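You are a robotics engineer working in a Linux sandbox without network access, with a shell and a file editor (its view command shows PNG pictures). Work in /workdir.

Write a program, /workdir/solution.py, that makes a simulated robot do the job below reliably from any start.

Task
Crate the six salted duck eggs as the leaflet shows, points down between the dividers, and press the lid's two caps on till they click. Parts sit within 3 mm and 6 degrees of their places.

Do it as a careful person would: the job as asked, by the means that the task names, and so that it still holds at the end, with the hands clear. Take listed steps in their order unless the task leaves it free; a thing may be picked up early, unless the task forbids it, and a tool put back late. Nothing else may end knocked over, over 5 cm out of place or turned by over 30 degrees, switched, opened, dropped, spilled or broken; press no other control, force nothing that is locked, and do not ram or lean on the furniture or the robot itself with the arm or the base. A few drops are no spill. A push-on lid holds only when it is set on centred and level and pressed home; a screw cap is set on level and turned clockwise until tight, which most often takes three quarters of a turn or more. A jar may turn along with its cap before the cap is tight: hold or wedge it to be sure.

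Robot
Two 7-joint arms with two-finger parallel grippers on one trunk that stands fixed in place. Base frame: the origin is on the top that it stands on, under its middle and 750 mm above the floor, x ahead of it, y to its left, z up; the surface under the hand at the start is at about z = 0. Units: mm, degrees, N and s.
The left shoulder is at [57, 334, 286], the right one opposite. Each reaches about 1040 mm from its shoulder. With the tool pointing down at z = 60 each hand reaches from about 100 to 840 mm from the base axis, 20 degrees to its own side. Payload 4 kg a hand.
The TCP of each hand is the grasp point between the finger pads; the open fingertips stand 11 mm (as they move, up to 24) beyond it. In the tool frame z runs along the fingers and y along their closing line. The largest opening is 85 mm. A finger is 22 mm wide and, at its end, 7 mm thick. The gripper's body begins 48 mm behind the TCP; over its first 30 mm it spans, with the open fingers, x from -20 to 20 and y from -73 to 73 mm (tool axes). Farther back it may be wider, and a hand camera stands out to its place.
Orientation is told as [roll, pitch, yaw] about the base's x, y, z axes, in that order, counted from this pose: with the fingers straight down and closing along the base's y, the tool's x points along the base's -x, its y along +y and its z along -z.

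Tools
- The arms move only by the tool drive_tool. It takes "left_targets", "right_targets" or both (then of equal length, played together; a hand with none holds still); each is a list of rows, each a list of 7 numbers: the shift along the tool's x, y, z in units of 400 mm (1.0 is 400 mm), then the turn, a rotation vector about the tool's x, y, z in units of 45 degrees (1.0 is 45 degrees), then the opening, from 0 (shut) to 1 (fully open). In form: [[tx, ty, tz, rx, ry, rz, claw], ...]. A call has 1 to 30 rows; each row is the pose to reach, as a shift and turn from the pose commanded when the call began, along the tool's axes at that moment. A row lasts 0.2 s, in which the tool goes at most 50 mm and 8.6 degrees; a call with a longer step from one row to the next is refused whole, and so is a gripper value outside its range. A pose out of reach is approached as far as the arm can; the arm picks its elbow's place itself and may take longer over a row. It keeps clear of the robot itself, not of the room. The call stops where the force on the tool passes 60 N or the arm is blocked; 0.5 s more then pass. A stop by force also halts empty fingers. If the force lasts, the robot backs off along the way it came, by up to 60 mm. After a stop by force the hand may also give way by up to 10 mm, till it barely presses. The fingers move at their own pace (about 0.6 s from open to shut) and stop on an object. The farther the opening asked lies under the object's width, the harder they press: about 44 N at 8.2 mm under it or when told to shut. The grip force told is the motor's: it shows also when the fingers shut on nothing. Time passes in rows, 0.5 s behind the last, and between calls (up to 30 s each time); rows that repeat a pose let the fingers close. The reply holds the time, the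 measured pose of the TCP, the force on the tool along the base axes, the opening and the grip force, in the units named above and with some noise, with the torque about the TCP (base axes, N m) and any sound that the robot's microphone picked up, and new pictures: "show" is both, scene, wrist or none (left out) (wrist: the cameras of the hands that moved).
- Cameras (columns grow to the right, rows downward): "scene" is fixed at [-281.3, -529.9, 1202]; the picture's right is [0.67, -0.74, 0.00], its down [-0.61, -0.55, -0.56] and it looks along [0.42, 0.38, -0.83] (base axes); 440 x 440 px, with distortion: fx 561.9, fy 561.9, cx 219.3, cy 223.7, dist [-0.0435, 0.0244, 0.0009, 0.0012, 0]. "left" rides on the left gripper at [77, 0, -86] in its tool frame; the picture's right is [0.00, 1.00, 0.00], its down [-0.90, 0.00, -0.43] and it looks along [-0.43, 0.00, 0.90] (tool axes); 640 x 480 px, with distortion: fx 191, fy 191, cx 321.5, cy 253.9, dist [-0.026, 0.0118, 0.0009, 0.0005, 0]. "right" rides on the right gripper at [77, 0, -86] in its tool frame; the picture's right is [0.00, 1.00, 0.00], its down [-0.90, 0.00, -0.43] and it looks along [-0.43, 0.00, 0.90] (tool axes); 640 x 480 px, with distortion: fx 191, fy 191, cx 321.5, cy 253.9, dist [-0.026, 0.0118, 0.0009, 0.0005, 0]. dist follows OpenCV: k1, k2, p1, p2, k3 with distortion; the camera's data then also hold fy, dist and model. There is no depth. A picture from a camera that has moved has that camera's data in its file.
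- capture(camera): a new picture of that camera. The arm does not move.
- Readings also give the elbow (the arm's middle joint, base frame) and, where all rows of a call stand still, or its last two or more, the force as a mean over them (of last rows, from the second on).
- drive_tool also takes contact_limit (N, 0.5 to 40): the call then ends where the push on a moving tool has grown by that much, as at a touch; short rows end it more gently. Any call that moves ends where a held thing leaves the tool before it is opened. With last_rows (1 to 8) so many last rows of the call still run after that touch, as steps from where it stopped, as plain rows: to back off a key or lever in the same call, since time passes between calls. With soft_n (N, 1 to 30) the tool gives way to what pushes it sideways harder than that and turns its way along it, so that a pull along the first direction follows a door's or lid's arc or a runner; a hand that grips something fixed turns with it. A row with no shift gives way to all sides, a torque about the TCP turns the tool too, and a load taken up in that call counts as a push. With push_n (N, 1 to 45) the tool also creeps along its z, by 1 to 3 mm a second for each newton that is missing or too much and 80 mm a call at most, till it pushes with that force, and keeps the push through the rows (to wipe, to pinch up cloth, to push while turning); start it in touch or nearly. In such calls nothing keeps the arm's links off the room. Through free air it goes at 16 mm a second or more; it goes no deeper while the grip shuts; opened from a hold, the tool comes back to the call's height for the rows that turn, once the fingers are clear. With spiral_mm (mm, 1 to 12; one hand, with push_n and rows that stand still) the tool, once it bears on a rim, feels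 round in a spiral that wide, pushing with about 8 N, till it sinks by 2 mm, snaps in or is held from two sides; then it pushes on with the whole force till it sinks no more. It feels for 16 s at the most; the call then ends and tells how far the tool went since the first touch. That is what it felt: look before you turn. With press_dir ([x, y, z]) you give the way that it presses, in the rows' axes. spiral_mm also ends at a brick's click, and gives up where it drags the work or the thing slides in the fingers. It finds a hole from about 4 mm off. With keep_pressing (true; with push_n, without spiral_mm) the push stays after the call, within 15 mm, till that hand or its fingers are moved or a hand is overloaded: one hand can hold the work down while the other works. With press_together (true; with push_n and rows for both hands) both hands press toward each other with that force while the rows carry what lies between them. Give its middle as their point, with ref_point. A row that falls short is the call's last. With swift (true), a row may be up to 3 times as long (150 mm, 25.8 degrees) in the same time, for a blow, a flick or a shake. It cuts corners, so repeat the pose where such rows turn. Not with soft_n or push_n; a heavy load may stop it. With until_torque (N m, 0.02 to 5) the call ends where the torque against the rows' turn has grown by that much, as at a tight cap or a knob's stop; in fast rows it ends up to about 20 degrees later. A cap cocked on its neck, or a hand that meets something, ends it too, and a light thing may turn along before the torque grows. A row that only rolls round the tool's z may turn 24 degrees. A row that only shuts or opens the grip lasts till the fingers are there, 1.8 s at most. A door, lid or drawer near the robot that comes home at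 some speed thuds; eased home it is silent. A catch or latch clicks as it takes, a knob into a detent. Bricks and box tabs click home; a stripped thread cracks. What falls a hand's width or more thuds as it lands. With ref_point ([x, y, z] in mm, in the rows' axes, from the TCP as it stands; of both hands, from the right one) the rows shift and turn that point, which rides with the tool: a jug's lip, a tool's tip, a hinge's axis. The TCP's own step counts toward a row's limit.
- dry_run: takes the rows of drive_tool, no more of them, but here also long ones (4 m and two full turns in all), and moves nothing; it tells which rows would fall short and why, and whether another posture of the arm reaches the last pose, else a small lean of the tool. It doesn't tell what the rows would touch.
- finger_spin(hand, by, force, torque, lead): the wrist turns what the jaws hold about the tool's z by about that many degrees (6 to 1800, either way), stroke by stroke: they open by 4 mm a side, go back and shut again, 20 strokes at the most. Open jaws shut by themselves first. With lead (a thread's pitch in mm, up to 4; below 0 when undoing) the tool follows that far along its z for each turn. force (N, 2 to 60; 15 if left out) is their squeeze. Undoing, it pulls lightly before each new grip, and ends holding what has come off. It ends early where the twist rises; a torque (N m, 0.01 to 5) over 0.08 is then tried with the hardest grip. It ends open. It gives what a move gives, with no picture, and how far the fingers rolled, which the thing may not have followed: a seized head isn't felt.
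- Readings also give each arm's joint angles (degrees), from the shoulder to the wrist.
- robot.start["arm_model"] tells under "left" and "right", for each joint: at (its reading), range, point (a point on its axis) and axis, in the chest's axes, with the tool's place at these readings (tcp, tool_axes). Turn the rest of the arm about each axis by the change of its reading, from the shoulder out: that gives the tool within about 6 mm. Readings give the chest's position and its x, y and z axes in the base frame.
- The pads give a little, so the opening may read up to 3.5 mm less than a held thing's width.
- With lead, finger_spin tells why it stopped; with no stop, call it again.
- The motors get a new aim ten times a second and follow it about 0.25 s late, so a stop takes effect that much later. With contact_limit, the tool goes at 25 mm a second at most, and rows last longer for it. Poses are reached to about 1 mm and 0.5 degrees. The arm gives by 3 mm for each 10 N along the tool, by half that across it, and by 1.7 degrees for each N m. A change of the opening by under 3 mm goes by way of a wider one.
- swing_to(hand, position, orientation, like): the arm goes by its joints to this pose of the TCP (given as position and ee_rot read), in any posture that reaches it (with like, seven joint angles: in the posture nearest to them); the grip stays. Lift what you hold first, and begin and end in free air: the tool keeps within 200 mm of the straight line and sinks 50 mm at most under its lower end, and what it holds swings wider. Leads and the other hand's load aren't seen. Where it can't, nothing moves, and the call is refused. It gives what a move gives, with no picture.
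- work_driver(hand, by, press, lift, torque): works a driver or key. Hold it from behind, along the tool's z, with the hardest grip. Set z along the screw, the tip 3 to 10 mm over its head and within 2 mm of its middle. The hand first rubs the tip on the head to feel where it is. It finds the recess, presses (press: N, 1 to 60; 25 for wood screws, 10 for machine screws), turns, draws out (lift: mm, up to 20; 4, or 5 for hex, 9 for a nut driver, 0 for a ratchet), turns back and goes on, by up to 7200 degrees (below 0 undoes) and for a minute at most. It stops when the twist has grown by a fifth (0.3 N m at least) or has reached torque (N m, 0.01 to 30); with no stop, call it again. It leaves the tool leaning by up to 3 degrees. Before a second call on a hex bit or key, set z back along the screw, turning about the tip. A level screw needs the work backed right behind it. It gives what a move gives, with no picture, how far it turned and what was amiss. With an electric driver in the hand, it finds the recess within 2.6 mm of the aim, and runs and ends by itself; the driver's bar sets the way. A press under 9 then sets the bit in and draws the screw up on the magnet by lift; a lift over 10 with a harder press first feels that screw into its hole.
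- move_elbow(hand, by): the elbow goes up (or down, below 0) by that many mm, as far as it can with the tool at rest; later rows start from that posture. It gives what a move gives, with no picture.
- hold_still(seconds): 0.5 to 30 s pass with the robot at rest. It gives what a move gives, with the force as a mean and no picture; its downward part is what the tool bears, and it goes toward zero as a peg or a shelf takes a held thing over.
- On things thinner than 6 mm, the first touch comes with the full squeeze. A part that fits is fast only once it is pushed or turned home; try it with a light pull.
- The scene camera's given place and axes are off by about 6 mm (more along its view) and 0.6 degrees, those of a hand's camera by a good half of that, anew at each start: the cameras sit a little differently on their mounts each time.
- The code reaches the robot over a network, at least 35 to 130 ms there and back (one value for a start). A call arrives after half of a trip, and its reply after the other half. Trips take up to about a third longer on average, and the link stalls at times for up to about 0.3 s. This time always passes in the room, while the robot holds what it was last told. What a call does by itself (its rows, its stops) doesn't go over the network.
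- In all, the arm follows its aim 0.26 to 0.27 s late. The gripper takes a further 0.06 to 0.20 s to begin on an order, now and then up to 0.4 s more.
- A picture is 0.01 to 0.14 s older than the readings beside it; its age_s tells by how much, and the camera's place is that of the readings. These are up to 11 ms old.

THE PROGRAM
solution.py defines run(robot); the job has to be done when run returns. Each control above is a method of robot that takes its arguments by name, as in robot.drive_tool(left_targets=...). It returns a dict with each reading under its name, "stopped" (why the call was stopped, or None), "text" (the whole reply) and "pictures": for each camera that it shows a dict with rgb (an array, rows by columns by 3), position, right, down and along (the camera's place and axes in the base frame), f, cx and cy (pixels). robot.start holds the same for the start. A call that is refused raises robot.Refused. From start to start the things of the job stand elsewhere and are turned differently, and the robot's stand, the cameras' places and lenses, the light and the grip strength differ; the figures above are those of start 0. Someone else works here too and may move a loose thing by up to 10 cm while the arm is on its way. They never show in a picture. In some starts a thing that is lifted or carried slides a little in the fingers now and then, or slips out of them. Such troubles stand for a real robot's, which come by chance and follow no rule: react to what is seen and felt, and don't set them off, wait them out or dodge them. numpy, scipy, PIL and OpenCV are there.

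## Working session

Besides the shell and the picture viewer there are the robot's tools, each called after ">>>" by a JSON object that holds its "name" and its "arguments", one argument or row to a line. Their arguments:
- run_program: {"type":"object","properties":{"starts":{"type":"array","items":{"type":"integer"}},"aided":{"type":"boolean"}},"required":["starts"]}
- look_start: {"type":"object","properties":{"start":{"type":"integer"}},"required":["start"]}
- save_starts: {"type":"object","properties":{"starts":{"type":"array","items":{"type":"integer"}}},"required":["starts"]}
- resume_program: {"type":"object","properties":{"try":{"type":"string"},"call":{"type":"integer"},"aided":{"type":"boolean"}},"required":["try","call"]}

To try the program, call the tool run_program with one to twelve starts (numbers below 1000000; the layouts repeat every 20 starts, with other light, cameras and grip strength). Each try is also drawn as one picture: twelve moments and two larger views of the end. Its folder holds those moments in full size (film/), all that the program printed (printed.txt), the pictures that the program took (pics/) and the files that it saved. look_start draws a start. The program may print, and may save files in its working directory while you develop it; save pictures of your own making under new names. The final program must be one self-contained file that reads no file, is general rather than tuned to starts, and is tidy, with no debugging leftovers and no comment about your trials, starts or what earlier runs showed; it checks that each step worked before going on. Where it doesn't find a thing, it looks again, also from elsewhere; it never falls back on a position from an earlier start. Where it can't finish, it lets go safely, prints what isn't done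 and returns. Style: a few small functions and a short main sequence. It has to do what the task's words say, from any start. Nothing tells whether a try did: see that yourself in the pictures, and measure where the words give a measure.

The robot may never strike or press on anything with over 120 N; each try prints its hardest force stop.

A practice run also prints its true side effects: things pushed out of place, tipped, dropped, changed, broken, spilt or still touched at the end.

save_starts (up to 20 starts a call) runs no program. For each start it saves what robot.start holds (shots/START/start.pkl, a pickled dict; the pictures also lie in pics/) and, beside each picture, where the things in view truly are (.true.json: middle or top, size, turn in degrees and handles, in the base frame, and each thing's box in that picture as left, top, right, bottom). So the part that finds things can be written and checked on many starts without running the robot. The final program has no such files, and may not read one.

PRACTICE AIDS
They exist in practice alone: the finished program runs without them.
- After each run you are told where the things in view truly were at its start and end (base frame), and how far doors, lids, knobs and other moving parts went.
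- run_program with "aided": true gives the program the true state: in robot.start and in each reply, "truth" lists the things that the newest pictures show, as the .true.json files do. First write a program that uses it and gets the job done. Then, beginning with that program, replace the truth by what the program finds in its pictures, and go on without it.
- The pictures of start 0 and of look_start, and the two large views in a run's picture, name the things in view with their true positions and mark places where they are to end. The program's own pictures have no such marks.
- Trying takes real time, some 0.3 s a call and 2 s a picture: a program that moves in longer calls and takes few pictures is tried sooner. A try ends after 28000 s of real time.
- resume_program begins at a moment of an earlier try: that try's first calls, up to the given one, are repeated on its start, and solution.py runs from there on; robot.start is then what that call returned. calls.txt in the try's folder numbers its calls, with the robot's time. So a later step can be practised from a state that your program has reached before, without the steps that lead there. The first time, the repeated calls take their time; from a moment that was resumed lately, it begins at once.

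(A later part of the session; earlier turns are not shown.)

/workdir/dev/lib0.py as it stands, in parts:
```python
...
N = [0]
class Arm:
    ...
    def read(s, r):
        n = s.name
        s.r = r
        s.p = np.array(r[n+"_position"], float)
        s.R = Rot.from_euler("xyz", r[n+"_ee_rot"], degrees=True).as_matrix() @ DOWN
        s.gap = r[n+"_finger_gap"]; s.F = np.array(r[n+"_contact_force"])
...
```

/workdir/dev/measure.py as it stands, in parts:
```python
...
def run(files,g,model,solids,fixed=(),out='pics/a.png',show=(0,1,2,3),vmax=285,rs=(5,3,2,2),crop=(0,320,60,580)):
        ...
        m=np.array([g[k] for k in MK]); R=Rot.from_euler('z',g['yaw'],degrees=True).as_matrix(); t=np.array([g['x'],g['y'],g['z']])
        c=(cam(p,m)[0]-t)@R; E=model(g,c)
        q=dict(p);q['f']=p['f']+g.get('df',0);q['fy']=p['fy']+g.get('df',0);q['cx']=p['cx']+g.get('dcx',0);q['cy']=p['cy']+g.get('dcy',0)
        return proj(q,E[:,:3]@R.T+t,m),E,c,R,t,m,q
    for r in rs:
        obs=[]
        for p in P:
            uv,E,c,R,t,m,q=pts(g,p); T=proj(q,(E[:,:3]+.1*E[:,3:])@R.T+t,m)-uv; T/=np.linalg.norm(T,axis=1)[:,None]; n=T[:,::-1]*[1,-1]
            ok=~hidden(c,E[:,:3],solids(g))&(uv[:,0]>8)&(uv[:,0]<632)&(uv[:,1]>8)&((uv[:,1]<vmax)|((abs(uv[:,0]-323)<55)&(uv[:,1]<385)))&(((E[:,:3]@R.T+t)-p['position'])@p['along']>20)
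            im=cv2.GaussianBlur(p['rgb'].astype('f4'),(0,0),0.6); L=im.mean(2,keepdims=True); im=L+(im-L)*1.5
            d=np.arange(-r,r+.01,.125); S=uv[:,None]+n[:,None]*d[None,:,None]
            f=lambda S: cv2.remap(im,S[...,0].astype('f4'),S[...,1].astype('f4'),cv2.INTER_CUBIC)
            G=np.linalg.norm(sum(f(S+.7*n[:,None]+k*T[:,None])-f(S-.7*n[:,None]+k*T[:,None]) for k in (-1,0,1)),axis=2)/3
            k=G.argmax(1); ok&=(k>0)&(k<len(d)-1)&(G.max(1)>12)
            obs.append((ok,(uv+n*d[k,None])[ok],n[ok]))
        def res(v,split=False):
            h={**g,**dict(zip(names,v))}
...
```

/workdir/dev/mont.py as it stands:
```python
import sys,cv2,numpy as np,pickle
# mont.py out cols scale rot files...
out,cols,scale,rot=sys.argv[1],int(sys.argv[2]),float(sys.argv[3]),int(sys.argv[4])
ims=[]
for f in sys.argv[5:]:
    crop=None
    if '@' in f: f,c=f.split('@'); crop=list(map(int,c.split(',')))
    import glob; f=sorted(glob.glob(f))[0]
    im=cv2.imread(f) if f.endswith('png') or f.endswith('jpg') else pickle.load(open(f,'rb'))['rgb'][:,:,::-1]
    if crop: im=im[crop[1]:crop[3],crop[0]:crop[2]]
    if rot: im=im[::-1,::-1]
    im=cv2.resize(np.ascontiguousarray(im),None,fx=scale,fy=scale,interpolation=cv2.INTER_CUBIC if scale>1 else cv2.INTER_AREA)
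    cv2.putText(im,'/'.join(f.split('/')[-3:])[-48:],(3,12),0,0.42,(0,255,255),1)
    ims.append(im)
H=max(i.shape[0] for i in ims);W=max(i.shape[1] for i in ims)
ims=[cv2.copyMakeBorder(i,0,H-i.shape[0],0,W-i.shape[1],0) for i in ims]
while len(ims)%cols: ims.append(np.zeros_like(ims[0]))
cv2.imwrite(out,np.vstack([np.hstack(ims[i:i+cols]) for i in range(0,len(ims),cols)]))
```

```bash
cd /workdir; R=runs/006_start0; grep -v "^{" $R/printed.txt | sed "s/the force on the tool changed.*tool got//; s/right joints allow a turn about the tool's z of/turn/; s/stop None//; s/^right//" | head -48 | cut -c1-230; python3 dev/mont.py pics/a.png 3 0.9 0 $R/v0* $(ls $R/pics/*scene.png | tail -1)
```

```text
left t=1.6 want [380. 420. 220.] got [377.9 419.7 220.6] [-0.2, -0.2, 0.1] F [ 0.2  0.5 -0.4] gap 85.3 0.0  [-73, 33, -85, 112, 36, 68, 154]
 t=3.4 want [ 330. -330.  210.] got [ 329.6 -329.   210.7] [0.1, -0.3, -0.1] F [ 0.4  0.4 -0.8] gap 85.1 0.2  [114, -49, 68, 125, 45, 80, 115]
ELBOW 6.0 [ 330.1 -328.7  211. ] [0.0, 0.0, -0.1] [98, -10, 91, 125, 13, 54, 165] [82.9, -399.2, 699.5] ['right hand out of reach, approached as far as the arm can: row 1']
SWING 11.2 [ 330.3 -330.2  209.6] [-0.2, 0.1, -89.8] [5, 2, 6, 124, 0, 53, 91] [77.1, -333.2, 705.1] []
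 t=14.3 want [281.  41. 150.] got [284.8  40.7 148.2] [0.1, 0.1, -94.0] F [ 0.3 -0.1 -0.2] gap 85.1 0.0  [51, 27, -10, 102, 6, 50, 21]
 t=16.3 want [281.  41. 120.] got [279.3  42.1 122.1] [0.1, 0.1, -93.9] F [ 0.5 -0.5 -1. ] gap 85.1 0.0  [52, 30, -10, 104, 7, 45, 19]
 t=17.0 want [281.  41. 120.] got [281.3  40.4 119.8] [-0.3, -0.2, -94.4] F [-0.4  0.7  0.3] gap 85.1 0.0  [51, 30, -10, 104, 7, 45, 19]
 t=17.8 want [281.  41. 120.] got [281.2  41.7 119.3] [0.5, -0.3, -93.9] F [ 0.1 -0.1  0.1] gap 85.1 0.1  [52, 30, -10, 104, 7, 45, 19]
 t=18.6 want [281.  41. 110.] got [280.8  40.9 110.9] [0.1, 0.1, -93.9] F [ 0.8 -0.1 -0.2] gap 85.1 0.0  [51, 31, -10, 105, 7, 43, 19]
 t=19.4 want [281.  41. 105.] got [281.1  41.  104.3] [0.1, 0.1, -93.9] F [ 0.4 -0.2 -0.3] gap 85.1 0.0  [52, 31, -10, 105, 8, 42, 19]
 t=20.2 want [281.  41. 100.] got [280.5  40.9 100.3] [-0.3, 0.1, -94.4] F [ 0.3  0.  -0.3] gap 85.1 0.0  [51, 32, -10, 106, 7, 42, 19]
 t=20.9 want [281.  41. 100.] got [280.5  40.8 100.4] [-0.3, 0.1, -93.9] F [-0.6  0.5  0.1] gap 85.1 0.1  [51, 32, -10, 106, 7, 42, 19]
 t=21.7 want [281.  41. 100.] got [281.5  41.1  99.1] [0.1, -0.2, -93.9] F [ 0.3  0.  -0.4] gap 85.1 0.1  [52, 32, -10, 105, 8, 42, 19]
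 t=22.9 want [281.  41.  70.] got [280.2  40.1  70.3] [0.0, -0.3, -93.9] F [0.3 0.2 0.1] gap 85.1 0.1  [52, 35, -9, 107, 9, 37, 18]
 t=23.7 want [281.5  41.   70. ] got [282.   41.2  70. ] [0.0, 0.4, -93.9] F [0.4 0.5 0. ] gap 85.1 0.1  [52, 35, -9, 107, 9, 37, 19]
 t=24.5 want [281.5  41.   70. ] got [281.   41.   70.1] [0.1, -0.2, -94.4] F [ 0.  -0.8 -0.5] gap 85.1 0.1  [52, 35, -9, 107, 9, 37, 18]
 t=25.2 want [280.5  41.   70. ] got [281.   41.5  69.4] [0.0, -0.3, -93.9] F [ 0.3  0.2 -0.5] gap 85.1 0.0  [52, 35, -9, 107, 9, 37, 18]
 t=26.0 want [280.5  41.   70. ] got [281.1  41.5  69.6] [0.0, 0.5, -93.9] F [-0.3  0.4  0.9] gap 85.1 0.1  [52, 35, -9, 107, 9, 36, 18]
 t=26.8 want [281.   41.5  70. ] got [280.8  41.1  69.5] [0.0, -0.3, -93.9] F [-0.1  0.2  0. ] gap 85.1 0.1  [52, 35, -9, 107, 9, 37, 18]
 t=27.6 want [281.   41.5  70. ] got [280.6  41.4  70.7] [0.0, 0.5, -93.9] F [-1.4  0.  -0.2] gap 85.1 0.0  [52, 35, -9, 107, 9, 37, 18]
 t=28.4 want [281.   40.5  70. ] got [281.2  40.7  70.7] [0.0, -0.3, -94.4] F [-0.4  0.  -0.6] gap 85.1 0.2  [52, 35, -9, 107, 9, 38, 18]
 t=29.1 want [281.   40.5  70. ] got [280.3  40.   69.4] [0.0, -0.3, -93.9] F [-0.4 -0.2  0.1] gap 85.1 0.0  [52, 35, -9, 107, 9, 37, 18]
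 t=30.3 want [281.  41. 150.] got [281.4  43.4 150.6] [0.0, 0.3, -93.9] F [-0.7  0.  -0.1] gap 85.1 0.1  [50, 27, -11, 102, 6, 50, 20]
 t=33.3 want [281.  41. 150.] got [281.   39.  150.4] [0.0, 0.1, -3.9] F [-0.6  0.  -0.1] gap 85.1 0.1  [34, 31, -35, 102, 22, 53, 96]
 t=34.9 want [281.  41. 150.] got [281.4  40.7 149.5] [0.2, 0.0, 30.0] F [-1.   0.2 -0.5] gap 85.1 0.0  [29, 34, -44, 101, 28, 55, 124]
 t=38.6 want [281.  41. 150.] got [280.6  41.  150. ] [0.0, -0.1, -94.4] F [-0.8  0.  -0.1] gap 85.1 0.0  [51, 27, -10, 102, 6, 50, 20]
 t=41.6 want [281.  41. 150.] got [280.9  40.5 149.9] [0.0, 0.2, 176.2] F [-0.1  0.3 -1.4] gap 85.1 0.2  [67, 26, 11, 103, -6, 50, -56]
 t=44.4 want [281.  41. 150.] got [281.5  41.1 149.7] [-0.1, 0.0, 90.0] F [-0.4  0.1  1.4] gap 85.1 0.1  [83, 29, 34, 103, -20, 53, -129]
 t=46.0 want [ 250. -179.  150.] got [ 251.3 -178.2  151.8] [0.1, 24.8, 90.4] F [ 1.2  0.9 -0.5] gap 85.1 0.0  [88, 24, 43, 122, 0, 57, -135]
 t=47.5 want [ 200. -179.  100.] got [ 198.4 -178.5   98.9] [-0.1, 25.5, 89.8] F [0.6 0.7 1.3] gap 20.3 0.0  [93, 29, 39, 130, -5, 47, -140]
 t=48.8 want [ 200. -280.  100.] got [ 198.4 -279.9   99. ] [0.2, 34.7, 89.8] F [ 0.6  0.6 -0.2] gap 20.3 0.0  [90, 32, 43, 140, 1, 41, -137]
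 t=50.2 want [ 250. -179.  150.] got [ 251.5 -178.8  152.5] [0.0, 25.1, 90.3] F [ 0.7 -0.3  0.3] gap 20.3 0.0  [89, 24, 44, 122, 0, 57, -135]
 t=53.2 want [281.  41. 170.] got [281.   39.6 169. ] [0.1, 35.0, 176.0] F [ 0.4  0.6 -0.4] gap 20.3 0.1  [106, 28, 31, 115, 32, 40, -107]
 t=56.4 want [281.  41. 170.] got [281.1  41.  168.9] [0.0, 0.3, -89.9] F [-0.7 -0.1  0.7] gap 20.3 0.0  [38, 28, -30, 100, 16, 54, 15]
 t=57.8 want [420. -30. 150.] got [419.7 -31.4 150. ] [-0.2, -0.2, -90.0] F [-0.5 -0.1 -0.6] gap 85.0 0.0  [21, 34, -27, 94, 18, 55, 34]
 t=59.5 want [420. -30.  35.] got [420.2 -29.5  33.3] [0.3, -0.1, -90.1] F [ 0.1  0.2 -0.5] gap 85.0 0.1  [25, 44, -21, 101, 25, 38, 28]
 t=63.0 want [420. -30.  -0.] got [420.9 -28.7  11. ] [0.2, -0.1, -90.0] F [ 0.6 -0.1 -0.2] gap 85.0 0.1 stop stopped in row 15 (right hand):  [26, 47, -20, 101, 26, 36, 27]
   >> ["turn: [280.0, -180.0]", "stopped in row 15 (right hand): "]
 t=64.4 want [420. -30.  35.] got [420.  -30.1  36.2] [-0.1, 0.3, -90.0] F [-0.7  0.2 -0.3] gap 45.2 0.1  [25, 44, -22, 101, 24, 39, 29]
 t=66.8 want [420. -30.   0.] got [420.4 -30.6  21.7] [-0.1, 0.2, -90.0] F [ 0.2 -0.7  0.5] gap 45.2 0.0 stop stopped in row 9 (right hand):  [25, 46, -21, 101, 25, 37, 28]
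   >> ["turn: [280.0, -180.0]", "stopped in row 9 (right hand): "]
 t=68.2 want [420. -30.  35.] got [420.7 -30.4  34.8] [0.2, -0.2, -90.0] F [0.3 0.  0. ] gap 23.1 0.0  [25, 44, -21, 100, 25, 39, 28]
 t=70.3 want [420. -30.   0.] got [419.5 -29.6  24. ] [0.1, -0.2, -90.0] F [ 0.1 -0.1  0.5] gap 23.1 0.4 stop stopped in row 8 (right hand):  [26, 45, -21, 101, 25, 37, 28]
   >> ["turn: [280.0, -180.0]", "stopped in row 8 (right hand): "]
 t=71.7 want [420. -30.  35.] got [419.2 -30.2  35.3] [-0.2, 0.2, -90.0] F [0.3 0.9 0.7] gap 4.9 0.0  [25, 44, -22, 101, 24, 39, 29]
 t=73.9 want [420. -30.   0.] got [420.1 -29.4  24.1] [-0.2, 0.2, -90.0] F [-0.1 -1.3  0.8] gap 4.9 0.2 stop stopped in row 8 (right hand):  [25, 46, -21, 101, 25, 37, 28]
   >> ["turn: [280.0, -180.0]", "stopped in row 8 (right hand): "]
 t=75.3 want [420. -30.  35.] got [420.5 -30.5  35.4] [0.1, -0.3, -90.0] F [0.2 0.  0. ] gap 0.1 35.2  [25, 44, -22, 100, 24, 39, 28]
```

View /workdir/pics/a.png

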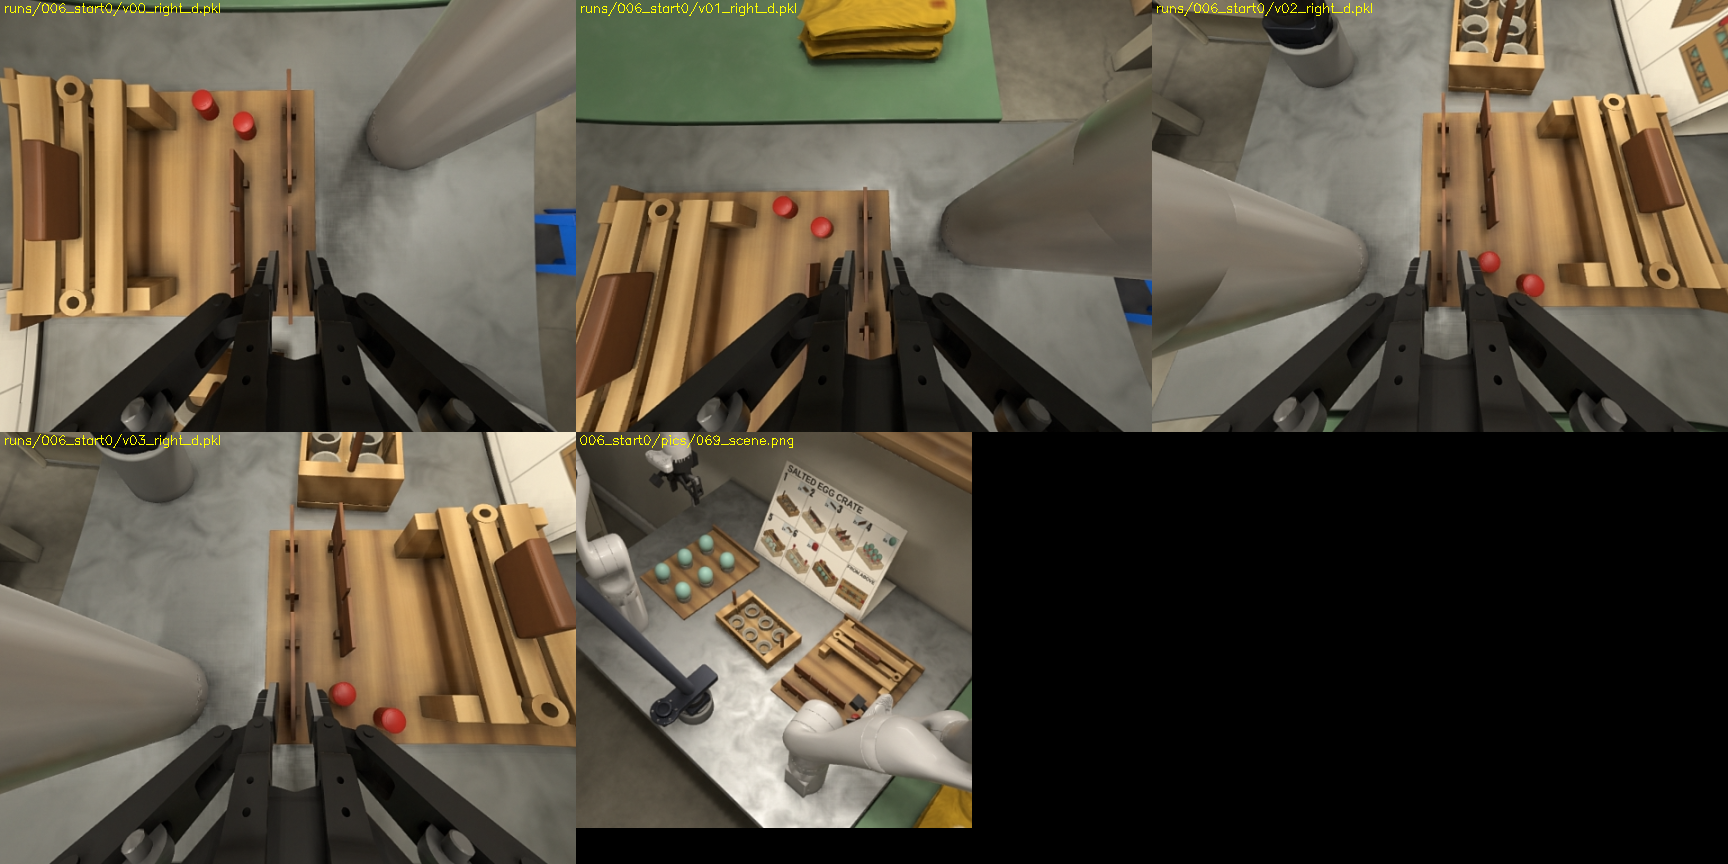

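```bash
mkdir -p /workdir/src && cd /workdir && cat > src/a_geometry.py <<'EOF'
"""Crate six salted duck eggs: long divider, short dividers, eggs, lid, caps.

Every part is located by fitting its edges to the hand cameras' pictures. One hand
works while the other watches from the side. Poses are 4 x 4 matrices; mm, degrees, N.
"""
import itertools

import cv2
import numpy as np
from scipy import fft, ndimage
from scipy.spatial import ConvexHull
from scipy.spatial.transform import Rotation

inv, norm = np.linalg.inv, np.linalg.norm
BOTH = (-1, 1)


class Trouble(Exception):
    """A step did not work."""


# ---------------------------------------------------------------- poses

def pose(x=0.0, y=0.0, z=0.0, roll=0.0, pitch=0.0, yaw=0.0):
    frame = np.eye(4)
    frame[:3, :3] = Rotation.from_euler("xyz", [roll, pitch, yaw], degrees=True).as_matrix()
    frame[:3, 3] = x, y, z
    return frame


def numbers(frame):
    """x, y, z, roll, pitch and yaw of a pose."""
    return np.r_[frame[:3, 3], Rotation.from_matrix(frame[:3, :3]).as_euler("xyz", degrees=True)]


def carry(frame, points):
    return np.asarray(points) @ frame[:3, :3].T + frame[:3, 3]


def raised(frame, by):
    return pose(z=by) @ frame


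def heading(vector):
    return np.degrees(np.arctan2(vector[1], vector[0]))


def wrap(angle):
    return (angle + 180) % 360 - 180


def unit(vectors):
    return vectors / (norm(vectors, axis=-1, keepdims=True) + 1e-12)


def angle_between(a, b):
    return np.degrees(np.arccos(np.clip(a @ b, -1, 1)))


def distance(a, b):
    return norm(a[:3, 3] - b[:3, 3])


# ---------------------------------------------------------------- the parts' shapes

def line(a, b, step=4):
    """Rows of point and direction along a straight edge."""
    a, b = np.array(a, float), np.array(b, float)
    count = max(2, round(norm(b - a) / step))
    return np.array([np.r_[a + (b - a) * (k + 0.5) / count, unit(b - a)] for k in range(count)])


def polygon(corners):
    return np.vstack([line(a, b) for a, b in zip(corners, np.roll(corners, 1, axis=0))])


def rectangle(x0, x1, y0, y1, z):
    return polygon([(x0, y0, z), (x1, y0, z), (x1, y1, z), (x0, y1, z)])


def circle(x, y, z, radius, count=24):
    a = np.linspace(0, 2 * np.pi, count, endpoint=False)
    return np.c_[x + radius * np.cos(a), y + radius * np.sin(a), z + 0 * a, -np.sin(a), np.cos(a), 0 * a]


def lathe(x, y, heights, radii):
    """Rows of point and outward normal on a body of revolution."""
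    out = circle(0, 0, 0, 1, 72)[:, :3]
    return np.vstack([np.c_[(x, y, z) + r * out, unit(dz * out - (0, 0, dr))] for z, r, dz, dr
                      in zip(heights, radii, np.gradient(heights), np.gradient(radii))])


def box(x0, x1, y0, y1, z0, z1):
    return np.array(list(itertools.product((x0, x1), (y0, y1), (z0, z1))), float)


def drum(x, y, z0, z1, radius):
    return np.vstack([circle(x, y, z, radius, 12)[:, :3] for z in (z0, z1)])


class Shape:
    """Convex solids that hide what is behind them, sharp edges, and a smooth skin."""

    def __init__(self, solids, edges=(), skin=()):
        self.corners = np.vstack(solids)
        self.solids = [np.unique(ConvexHull(s).equations.round(4), axis=0) for s in solids]
        self.edges = np.vstack([np.zeros((0, 6)), *edges])
        self.skin = np.vstack([np.zeros((0, 6)), *skin])

    def outline(self, eye):
        """The edges and the skin's silhouette as seen from eye."""
        sight = unit(self.skin[:, :3] - eye)
        rim = abs((sight * self.skin[:, 3:]).sum(1)) < 0.045
        return np.vstack([self.edges, np.c_[self.skin[rim, :3], np.cross(sight[rim], self.skin[rim, 3:])]])

    def hides(self, eye, points):
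        hidden = np.zeros(len(points), bool)
        for planes in self.solids:
            rate = (points - eye) @ planes[:, :3].T + 1e-9
            meet = -(planes[:, :3] @ eye + planes[:, 3] + 0.3) / rate
            hidden |= np.where(rate < 0, meet, 0).max(1) < np.where(rate > 0, meet, 1).min(1)
        return hidden


POST_X, POST_TOP, RIM, FLOOR, SLOT_X, BOARD_TOP = 98, 101, 41, 9, 29, 8
SEATS = [(x, y) for x in (-58, 0, 58) for y in (-29.5, 29.5)]


def crate_shape():
    solids = [box(86 * s, 110 * s, -65, 65, 0, 40.6) for s in BOTH]
    solids += [box(-110, 110, 57 * s, 65 * s, 0, 40.6) for s in BOTH]
    solids += [drum(POST_X * s, 0, RIM, POST_TOP, 5) for s in BOTH]
    edges = [rectangle(-109.8, 109.8, -64.8, 64.8, 40.6), rectangle(-86.2, 86.2, -57.2, 57.2, 40.6)]
    edges += [circle(x, y, 25.1, 21.5) for x, y in SEATS]
    return Shape(solids, edges, [lathe(POST_X * s, 0, np.arange(46, 97, 4.0), np.full(13, 5.0)) for s in BOTH])


def lid_shape():
    solids, edges = [box(-40, 40, -7, 7, 45, 70), box(-87, 87, -8, 8, 40, 45)], []
    for s in BOTH:
        solids += [box(-108.6, 108.6, 18.2 * s, 43.7 * s, 40, 45), drum(POST_X * s, 0, 0, 46, 12),
                   box(87.2 * s, 108.6 * s, -64.7, 64.7, -3, 39.7)]
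        edges += [rectangle(-108.6, 108.6, 18.2 * s, 43.7 * s, 45), line((-86, 7.9 * s, 45), (86, 7.9 * s, 45)),
                  circle(POST_X * s, 0, 46.2, 12), circle(POST_X * s, 0, 46.2, 5.5)]
        for t in BOTH:
            edges.append(polygon([(x * s, 64.7 * t, z) for x, z in ((87.2, 0), (108.6, 0), (108.6, 39.7), (87.2, 39.7))]))
            edges += [line((x * s, 45 * t, 39.7), (x * s, 64.7 * t, 39.7)) for x in (87.2, 108.6)]
            edges += [line((x * s, 12 * t, 0), (x * s, 64.7 * t, 0)) for x in (87.2, 108.6)]
    return Shape(solids, edges)


def divider_shape(half, notches, side):
    """A plate about its middle, notched half way from above (side 1) or from below (-1)."""
    stops = [-half] + [x + 2.5 * s for x in notches for s in BOTH] + [half]
    teeth = list(zip(stops[::2], stops[1::2]))
    profile = [(half, -19), (-half, -19)] + [p for a, b in teeth for p in ((a, 0), (a, 19), (b, 19), (b, 0))]
    edges = [polygon([(x, 1.9 * s, z * side) for x, z in profile]) for s in BOTH]
    edges += [line((x, -1, z * side), (x, 1, z * side)) for x, z in profile if z]
    solids = [box(-half, half, -2, 2, -19 * side, 0)] + [box(a, b, -2, 2, -19, 19) for a, b in teeth]
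    return Shape(solids, edges)


def board_shape():
    edges = [polygon([(-135, -160, 7.6), (135, -160, 7.6), (135, 152, 7.6), (-135, 152, 7.6)]),
             rectangle(-135, 135, 152, 159.7, 29.6)]
    return Shape([box(-135, 135, 152, 160, 0, 29.6)], edges)


def egg_shape(taper=0.1):
    t = -np.cos(np.linspace(0, np.pi, 49))
    skin = lathe(0, 0, 31 * t, 22.4 * np.sqrt(1 - t * t) * (1 + taper * t))
    return Shape([skin.reshape(49, 72, 6)[::6, ::6, :3].reshape(-1, 3)], skin=[skin[144:-144]])


def cap_shape():
    return Shape([drum(0, 0, -10, 10, 11.5)], [circle(0, 0, 9.6, 11.2, 36), circle(0, 0, -10, 11.5, 36)],
                 [lathe(0, 0, np.arange(-8, 9, 2.0), np.full(9, 11.5))])


def fingertip(gap):
    """How far the fingertips stand beyond the TCP."""
    return np.interp(gap, [0, 23, 45, 60, 85], [24, 24, 21.7, 18.6, 11])


def gripper_shape(gap):
    half, tip = gap / 2, fingertip(gap)
    solids = [box(-38, 38, -45, 45, 48, 320)]
    for s in BOTH:
        solids.append(box(-13, 13, (half - 1) * s, (half + 11) * s, -tip - 2, 40 - tip))
        solids.append(np.vstack([box(-15, 15, (half + 4) * s, (half + 14) * s, 12 - tip, 30 - tip),
                                 box(-21, 21, (half - 1) * s, (half + 38) * s, 38 - tip, 56 - tip),
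                                 box(-21, 21, 3 * s, 74 * s, 70, 90)]))
    return Shape(solids)

EOF
cat > src/b_vision.py <<'EOF'

# ---------------------------------------------------------------- seeing

CELL = 2.5
TABLE = np.mgrid[60:620:CELL, -600:600:CELL].transpose(1, 2, 0)


class View:
    """A picture, its camera's pose, and the (shape, pose) pairs of the hands that block it."""

    def __init__(self, picture, mount, hands):
        self.picture, self.hands = picture, hands
        self.camera = pose(*picture["position"])
        axes = np.transpose([picture[key] for key in ("right", "down", "along")])
        self.camera[:3, :3] = Rotation.from_matrix(axes).as_matrix()
        self.camera = self.camera @ mount
        self.rgb = cv2.GaussianBlur(np.float32(picture["rgb"]), (0, 0), 0.8)
        grey = self.rgb.mean(2, keepdims=True)
        self.vivid = (2 * self.rgb - grey) * (120 / max(20, np.percentile(grey, 75)))

    def project(self, points):
        """Pixels of base-frame points; what is behind the camera lands outside the picture."""
        local = carry(inv(self.camera), points)
        x, y = (np.clip(local[..., k] / np.maximum(local[..., 2], 1e-3), -3, 3) for k in (0, 1))
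        lens, r = self.picture, x * x + y * y
        k1, k2, p1, p2, k3 = lens.get("dist", np.zeros(5))
        gain = 1 + r * (k1 + r * (k2 + r * k3))
        x, y = x * gain + 2 * p1 * x * y + p2 * (r + 2 * x * x), y * gain + p1 * (r + 2 * y * y) + 2 * p2 * x * y
        return np.stack([lens["f"] * x + lens["cx"], lens.get("fy", lens["f"]) * y + lens["cy"]], -1)

    def shows(self, points, blockers=()):
        pixels = self.project(points)
        seen = ((pixels > 4) & (pixels < np.array(self.rgb.shape[1::-1]) - 5)).all(1)
        for shape, frame in [*self.hands, *blockers]:
            back = inv(frame)
            seen[seen] = ~shape.hides(carry(back, self.camera[:3, 3]), carry(back, points[seen]))
        return seen

    def plan(self, image, height):
        """The image laid flat on the level plane at that height, and where it is valid."""
        points = np.dstack([TABLE, np.full(TABLE.shape[:2], height)])
        seen = self.shows(points[::4, ::4].reshape(-1, 3)).reshape(points[::4, ::4, 0].shape)
        return sample(image, self.project(points)), np.kron(ndimage.binary_erosion(seen), np.ones((4, 4)))

    def edge_peaks(self, pixels, normals, offsets):
        """Strength, 0 to 1, of the edges that cross each normal at each offset."""
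        tangents = normals[:, None, ::-1] * (1, -1)
        spots = pixels[:, None] + normals[:, None] * offsets[:, None]

        def slope(step, side):
            return norm(sum(sample(self.vivid, spots + k * side + step) - sample(self.vivid, spots + k * side - step)
                            for k in (-1, 0, 1)), axis=2) / 3

        across, along = slope(0.75 * normals[:, None], tangents), slope(0.75 * tangents, normals[:, None])
        strength = np.maximum(across - 1.5 * along, 0) ** 2
        peak = across >= ndimage.maximum_filter1d(across, 7, axis=1, mode="constant", cval=np.inf)
        return peak * strength / (strength + 36)


def sample(image, pixels):
    return cv2.remap(image, np.float32(pixels), None, cv2.INTER_CUBIC, borderMode=cv2.BORDER_REPLICATE)


def edge_evidence(view, shape, frame, pivot, blockers, offsets):
    """For each visible outline point: the edges near it, and how far it moves across itself
    for a step of the thing about pivot (six columns) and of the camera (six more)."""
    outline = shape.outline(carry(inv(frame), view.camera[:3, 3]))
    outline = outline[view.shows(carry(frame, outline[:, :3]), [(shape, frame), *blockers])]
    if len(outline) == 0:
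        return np.zeros((0, len(offsets))), np.zeros((0, 12))
    points = carry(frame, outline[:, :3])
    pixels = view.project(points)
    normals = unit(view.project(carry(frame, outline[:, :3] + 0.1 * outline[:, 3:])) - pixels)[:, ::-1] * (1, -1)
    steps = [about @ pose(*step) @ inv(about) for about, size in ((pivot, 0.01), (view.camera, -0.01))
             for step in np.eye(6) * size]
    rates = [((view.project(carry(step, points)) - pixels) * normals).sum(1) * 100 for step in steps]
    return view.edge_peaks(pixels, normals, offsets), np.transpose(rates)


def best_step(peaks, rates, offsets, spread, moved):
    """The step that lays the outline on the most edges: random trials, then least squares."""
    trials = np.random.default_rng(0).normal(size=(1500, 12)) * spread * np.linspace(0, 1.2, 1500)[:, None]
    blurred = ndimage.gaussian_filter1d(ndimage.maximum_filter1d(peaks, 5, axis=1), 3, axis=1, mode="constant")
    bins = np.clip(np.rint((trials @ rates.T - offsets[0]) * 4), 0, len(offsets) - 1).astype(int)
    step = trials[blurred[np.arange(len(peaks)), bins].sum(1).argmax()]
    for width in (2, 1.5, 1, 1, 0.7, 0.7, 0.7):
        nearness = peaks * np.exp(-0.5 * ((offsets - (rates @ step)[:, None]) / width) ** 2)
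        weight, scaled = nearness.max(1), rates * spread
        pull = scaled.T @ (weight * offsets[nearness.argmax(1)]) - moved / np.maximum(spread, 1e-9)
        step = spread * np.linalg.solve(scaled.T * weight @ scaled + np.eye(12), pull)
    return step, weight.sum() / max(len(weight), 25)


def fit(views, shape, frame, spread, blockers=(), pivot=None, camera_spread=(0,) * 6):
    """Refine a pose that is unsure by spread (about pivot). Returns the pose, the share of the
    outline that lies on edges, and the correction that was made to the views' cameras."""
    spread, moved, mount = np.r_[spread, camera_spread], np.zeros(12), np.eye(4)
    pivot = frame if pivot is None else pivot
    for reach in (14, 5, 3):
        offsets = np.arange(-reach, reach + 0.1, 0.25)
        evidence = [edge_evidence(view, shape, frame, pivot, blockers, offsets) for view in views]
        step, score = best_step(*map(np.vstack, zip(*evidence)), offsets, spread, moved)
        moved += step
        frame, pivot = pivot @ pose(*step[:6]) @ inv(pivot) @ frame, pivot @ pose(*step[:6])
        mount = mount @ pose(*step[6:])
        for view in views:
            view.camera = view.camera @ pose(*step[6:])
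    return frame, score, mount


def summits(scores, count):
    """Indices of the highest local maxima of a map of the table."""
    cells = np.argwhere((scores == ndimage.maximum_filter(scores, 7)) & (scores > 0))
    return sorted(map(tuple, cells), key=lambda cell: -scores[cell])[:count]


def search_edges(view, shape, rest, height, count=4):
    """Likely poses of a thing that rests so, from its level edges at that height."""
    plan, valid = view.plan(view.vivid, height)
    dx, dy = np.gradient(cv2.GaussianBlur(plan, (0, 0), 0.8), axis=(0, 1))
    field = ((dx + 1j * dy) ** 2).sum(2)
    spectrum = fft.fft2(np.complex64(field * valid / (abs(field) + 60)))
    points, ways = carry(rest, shape.edges[:, :3]), shape.edges[:, 3:] @ rest[:3, :3].T
    level = (abs(points[:, 2] - height) < 2) & (abs(ways[:, 2]) < 0.1)
    places, ways = points[level] @ (1, 1j, 0) / CELL, ways[level] @ (1, 1j, 0)
    yaws, scores = np.arange(-180, 0, 2.5), []
    for turn in np.exp(1j * np.radians(yaws)):
        stencil, cells = np.zeros_like(spectrum), np.round(places * turn)
        stencil[cells.real.astype(int), cells.imag.astype(int)] = -(ways * turn) ** 2
        scores.append(fft.ifft2(spectrum * fft.fft2(stencil).conj()).real)
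    best = np.argmax(scores, 0)
    return [pose(*TABLE[cell], yaw=yaws[best[cell]]) @ rest for cell in summits(np.max(scores, 0), count)]

EOF
cat > dev/core.py <<'EOF'
import glob,pickle,json,time
for f in sorted(glob.glob('/workdir/src/*.py')): exec(compile(open(f).read(),f,'exec'))
def load(f): return pickle.load(open(sorted(glob.glob(f))[0],'rb'))
def pkview(f,mount=np.eye(4)):
    p=load(f); H=np.eye(4);H[:3,:3]=p['R']@np.diag([-1,1,-1]);H[:3,3]=p['tcp']
    return View(p,mount,[(gripper_shape(p['gap']),H)])
def draw(view,things,Z=1.4,mask=False):
    im=cv2.resize(np.ascontiguousarray(view.picture['rgb'][:,:,::-1]),None,fx=Z,fy=Z,interpolation=cv2.INTER_CUBIC)
    for s,T in things:
        o=s.outline(carry(inv(T),view.camera[:3,3])); P=carry(T,o[:,:3]); ok=view.shows(P,things)
        for q in view.project(P[ok]): cv2.circle(im,tuple(np.round((q+.5)*Z-.5).astype(int).tolist()),1,(0,255,0),-1)
    if mask:
        g=np.mgrid[-2:2:.02,-1.5:1.5:.02].reshape(2,-1).T; P=carry(view.camera,np.c_[g,np.ones(len(g))]*400)
        for q in view.project(P[~view.shows(P)]): cv2.circle(im,tuple(np.round((q+.5)*Z-.5).astype(int).tolist()),0,(255,0,255),-1)
    return im
def sheet(ims,cols,out='/workdir/pics/a.png'):
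    ims=list(ims)
    while len(ims)%cols: ims.append(ims[0]*0)
    cv2.imwrite(out,np.vstack([np.hstack(ims[i:i+cols]) for i in range(0,len(ims),cols)]))
np.set_printoptions(precision=2,suppress=True,linewidth=170)
EOF
cat > dev/t1.py <<'EOF'
exec(open('dev/core.py').read())
C=crate_shape()
for fs in ([f'runs/005_start0/v0{i}*' for i in (0,2,4)],[f'runs/004_start0/v{i}*' for i in (24,26,28)]):
    V=[pkview(f) for f in fs]
    t=time.time();c=search_edges(V[0],C,pose(),41);print(time.time()-t)
    for T in c:
        t=time.time();T2,s,_=fit(V[:1],C,T,(3,3,3,.5,.5,1.5));print(numbers(T),numbers(T2),s,time.time()-t)
    T,s,m=fit(V,C,c[0],(3,3,0,0,0,1.5),camera_spread=(3,3,3,.4,.4,.4));print(numbers(T),s,numbers(m))
    T,s,m2=fit(V,C,T,(3,3,0,0,0,1.5),camera_spread=(3,3,3,.4,.4,.4));m=m@m2;print(numbers(T),s,numbers(m))
V=[pkview(f,m) for f in ('runs/004_start0/v18*','runs/004_start0/v19*','runs/003_start0/v07*','runs/003_start0/v09*','runs/003_start0/v06*','runs/004_start0/v21*')]
for xy in ((388,273),(303,279),(219,284)):
  for k in (-.1,0,.05,.1,.15,.2):
    E=egg_shape(k);T,s,_=fit(V,E,pose(*xy,40),(2,2,2,3,3,0));print(k,numbers(T),s)
E=egg_shape(.1)
th=[(E,fit(V,E,pose(*xy,40),(2,2,2,3,3,0))[0]) for xy in ((388,273),(303,279),(219,284))]
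sheet([draw(V[0],th),draw(V[2],th,mask=True),draw(V[5],th,mask=True),draw(pkview('runs/004_start0/v23*',m),th,mask=True)],2)
EOF
python3 dev/t1.py
```

```text
0.2135791778564453
[282.5  42.5   0.    0.    0.  -95. ] [283.85  42.03   0.79   0.09   0.14 -94.26] 0.9193178720996644 0.06492304801940918
[282.5  20.    0.    0.    0.  -95. ] [282.39  18.57   0.41   0.55  -0.08 -94.18] 0.431555391552686 0.06303763389587402
[285.  65.   0.   0.   0. -95.] [285.55  65.53   0.84   0.05   0.12 -94.13] 0.4094498213331199 0.06512331962585449
[ 310.  -192.5    0.     0.     0.   -92.5] [ 309.84 -191.13    2.37   -0.17   -0.39  -89.95] 0.30037741239471305 0.04944276809692383
[281.33  40.29   0.     0.     0.   -94.38] 0.9099335601091657 [-1.74 -2.06 -0.2   0.16 -0.02  0.06]
[281.33  40.28   0.     0.     0.   -94.37] 0.909404487621201 [-1.76 -2.07 -0.19  0.16 -0.01  0.06]
0.12418651580810547
[280.   37.5   0.    0.    0.  -95. ] [280.94  38.91   1.7   -0.12  -0.23 -94.56] 0.8963375325610714 0.06551289558410645
[280.   17.5   0.    0.    0.  -95. ] [279.35  15.38   1.48   0.55  -0.35 -94.51] 0.43149118762739713 0.06613755226135254
[282.5  60.    0.    0.    0.  -95. ] [283.02  62.33   1.43   0.56   0.04 -94.55] 0.3987349766361293 0.06579351425170898
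[282.5  82.5   0.    0.    0.  -92.5] [284.31  77.25   0.99   0.56  -0.24 -94.57] 0.3649864552510926 0.06504964828491211
[281.24  40.49   0.     0.     0.   -94.49] 0.8788280587493797 [ 0.98 -0.53  1.6   0.03  0.16 -0.  ]
[281.23  40.5    0.     0.     0.   -94.41] 0.8778310710390504 [ 0.91 -0.54  1.6   0.03  0.2  -0.08]
-0.1 [387.97 273.67  44.3    3.32  -2.85  -0.06] 0.59466760338101
0 [388.06 273.72  42.75   4.21  -2.19  -0.05] 0.6455376254232047
0.05 [388.09 273.75  41.96   5.05  -1.68  -0.05] 0.6610464177751713
0.1 [388.   273.71  41.22   5.28  -0.73  -0.06] 0.6722312464566317
0.15 [387.94 273.72  40.39   4.41   0.37  -0.01] 0.6418273913379554
0.2 [387.92 273.73  39.55   3.57   1.06  -0.  ] 0.6052532922151411
-0.1 [303.36 278.26  43.73   2.1   -1.42   0.  ] 0.5206919185583093
0 [303.36 278.59  42.12   3.07  -2.26  -0.01] 0.5506780997741065
0.05 [303.36 278.73  41.37   2.67  -1.93  -0.  ] 0.5687827385154537
0.1 [303.44 278.95  40.64   3.17  -1.77  -0.03] 0.5559842789867743
0.15 [303.4  279.16  40.08   4.03  -0.76  -0.04] 0.5428863781163799
0.2 [303.34 279.25  39.51   3.09  -0.32  -0.06] 0.5440468794110187
-0.1 [218.82 283.22  43.7    4.77   3.12   0.17] 0.5313691442234547
0 [218.73 283.55  42.35   3.05   1.81   0.02] 0.5834585684754396
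0.05 [218.65 283.76  41.67   2.35   1.    -0.  ] 0.5925715047089423
0.1 [218.4  283.83  40.83  -0.02   0.13  -0.  ] 0.5872517680319383
0.15 [218.27 283.92  40.17  -1.42  -0.63  -0.01] 0.5604680343483985
0.2 [218.16 284.42  39.58   0.61  -0.94  -0.  ] 0.5004235914999792
```

View /workdir/pics/a.png

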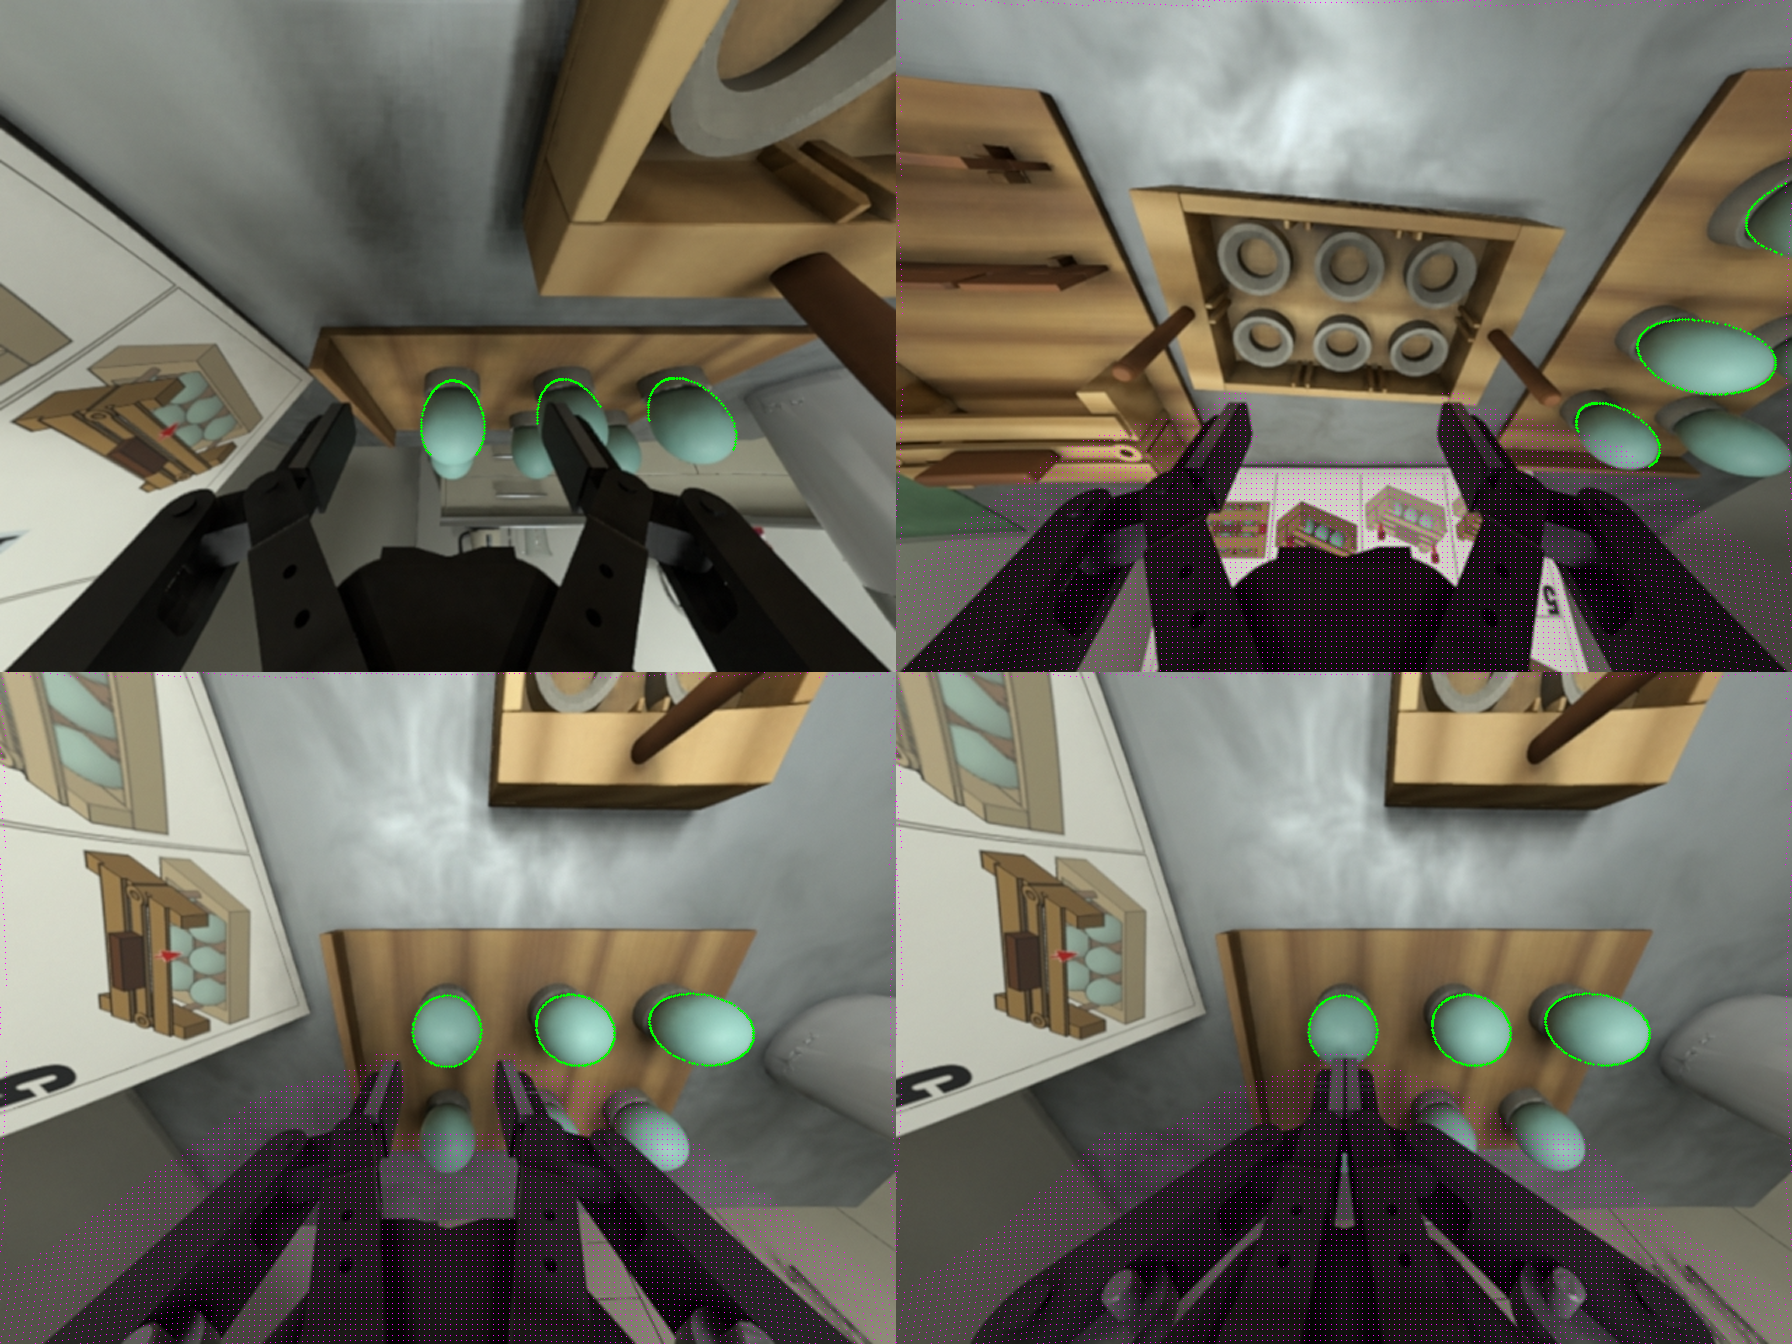

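```bash
cd /workdir && python3 - <<'EOF'
import re
s=open('src/a_geometry.py').read()
a=s.index('def gripper_shape')
s=s[:a]+'''def gripper_shape(gap):
    half, tip = gap / 2, fingertip(gap)
    solids = [box(-18, 18, -22, 22, 49, 80), box(-33, 33, -38, 38, 76, 320)]
    for s in BOTH:
        solids.append(box(-12.5, 12.5, (half - 0.5) * s, (half + 10) * s, -tip - 1.5, 40 - tip))
        solids.append(np.vstack([box(-9, 9, (half + 6) * s, (half + 15) * s, 14 - tip, 30 - tip),
                                 box(-20, 20, (half - 0.5) * s, (half + 32) * s, 40 - tip, 60 - tip),
                                 box(-20, 20, 6 * s, 50 * s, 72, 90)]))
    return Shape(solids)

'''
open('src/a_geometry.py','w').write(s)
EOF
cat > dev/t2.py <<'EOF'
exec(open('dev/core.py').read())
from scipy.optimize import least_squares
mL=pose(0.91,-0.54,1.6,0.03,0.2,-0.08); mR=pose(-1.76,-2.07,-0.19,0.16,-0.01,0.06)
V=[pkview(f,mL) for f in ('runs/004_start0/v18*','runs/004_start0/v19*','runs/003_start0/v07*','runs/003_start0/v09*','runs/003_start0/v06*','runs/004_start0/v21*','runs/004_start0/v25*','runs/004_start0/v26*')]
V+=[pkview(f'runs/005_start0/v0{i}*',mR) for i in (0,4,5,8)]
E=egg_shape(.1); rows=[]
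C=[(388,273.6),(303.4,279),(218.5,283.8)]
off=np.arange(-3,3.01,.125)
for i,xy in enumerate(C):
    T=pose(*xy,40)
    for v in V:
        eye=v.camera[:3,3];o=E.outline(carry(inv(T),eye));P=carry(T,o[:,:3]);ok=v.shows(P)&(P[:,2]>21);o=o[ok];P=P[ok]
        if not len(P): continue
        px=v.project(P);n=unit(v.project(P+.1*o[:,3:])-px)[:,::-1]*(1,-1)
        N=unit(np.cross(P-eye,o[:,3:]));N*=np.sign((N*o[:,:3]).sum(1))[:,None]
        rate=((v.project(P+.1*N)-px)*n).sum(1)*10
        W=v.edge_peaks(px,n,off);g=W.max(1)>.8
        h=(N*o[:,:3]).sum(1)+off[W.argmax(1)]/rate
        rows+=[(i,*a,b) for a,b in zip(N[g],h[g])]
R=np.array(rows);I=R[:,0].astype(int)
t=-np.cos(np.linspace(0,np.pi,200))
def prof(k,p):
    if k==0: return p[0]+p[1]*t,p[2]*np.sqrt(1-t*t)*(1+p[3]*t)
    if k==1: return p[0]+np.where(t>0,p[1]-p[3]*30,p[1]+p[3]*30)*t+p[3]*30,p[2]*np.sqrt(1-t*t)
    if k==2: return p[0]+p[1]*t,p[2]*np.sqrt(1-t*t)*(1+p[3]*t+p[4]*t*t)
for k in (0,1,2):
    def res(x):
        z,r=prof(k,x[6:]);return (np.hypot(R[:,1],R[:,2])[:,None]*r+R[:,3:4]*z).max(1)+(x[:6].reshape(3,2)[I]*R[:,1:3]).sum(1)-R[:,4]
    s=least_squares(res,[0]*6+[0,31,22.4,.1,0],loss='cauchy',f_scale=.3);e=res(s.x);print(k,s.x,s.cost,np.median(abs(e)))
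    print([round(np.median(e[abs(R[:,3]-a)<.1]),2) for a in np.arange(-.7,1,.2)])
EOF
python3 dev/t2.py
```

```text
0 [-0.03 -0.27 -0.33 -0.43 -0.42  0.2  -2.87 33.9  22.03  0.22  0.  ] 75.10983597908918 0.2735984079837195
[np.float64(nan), np.float64(-0.03), np.float64(0.25), np.float64(-0.08), np.float64(0.01), np.float64(0.05), np.float64(0.01), np.float64(-0.06), np.float64(0.01)]
1 [-0.05 -0.32 -0.34 -0.45 -0.43  0.21 -1.07 32.32 22.51  0.23  0.  ] 77.32075454364397 0.2707435347386422
[np.float64(nan), np.float64(-0.09), np.float64(0.31), np.float64(-0.13), np.float64(0.06), np.float64(0.09), np.float64(-0.01), np.float64(-0.11), np.float64(0.04)]
2 [-0.03 -0.28 -0.32 -0.44 -0.42  0.2  -2.6  33.61 22.07  0.21  0.01] 75.08822320294307 0.27106308257534906
[np.float64(nan), np.float64(-0.03), np.float64(0.26), np.float64(-0.07), np.float64(0.01), np.float64(0.04), np.float64(0.02), np.float64(-0.05), np.float64(0.0)]
numpy/_core/fromnumeric.py:3860: RuntimeWarning: Mean of empty slice.
  return _methods._mean(a, axis=axis, dtype=dtype,
numpy/_core/_methods.py:144: RuntimeWarning: invalid value encountered in scalar divide
  ret = ret.dtype.type(ret / rcount)
```

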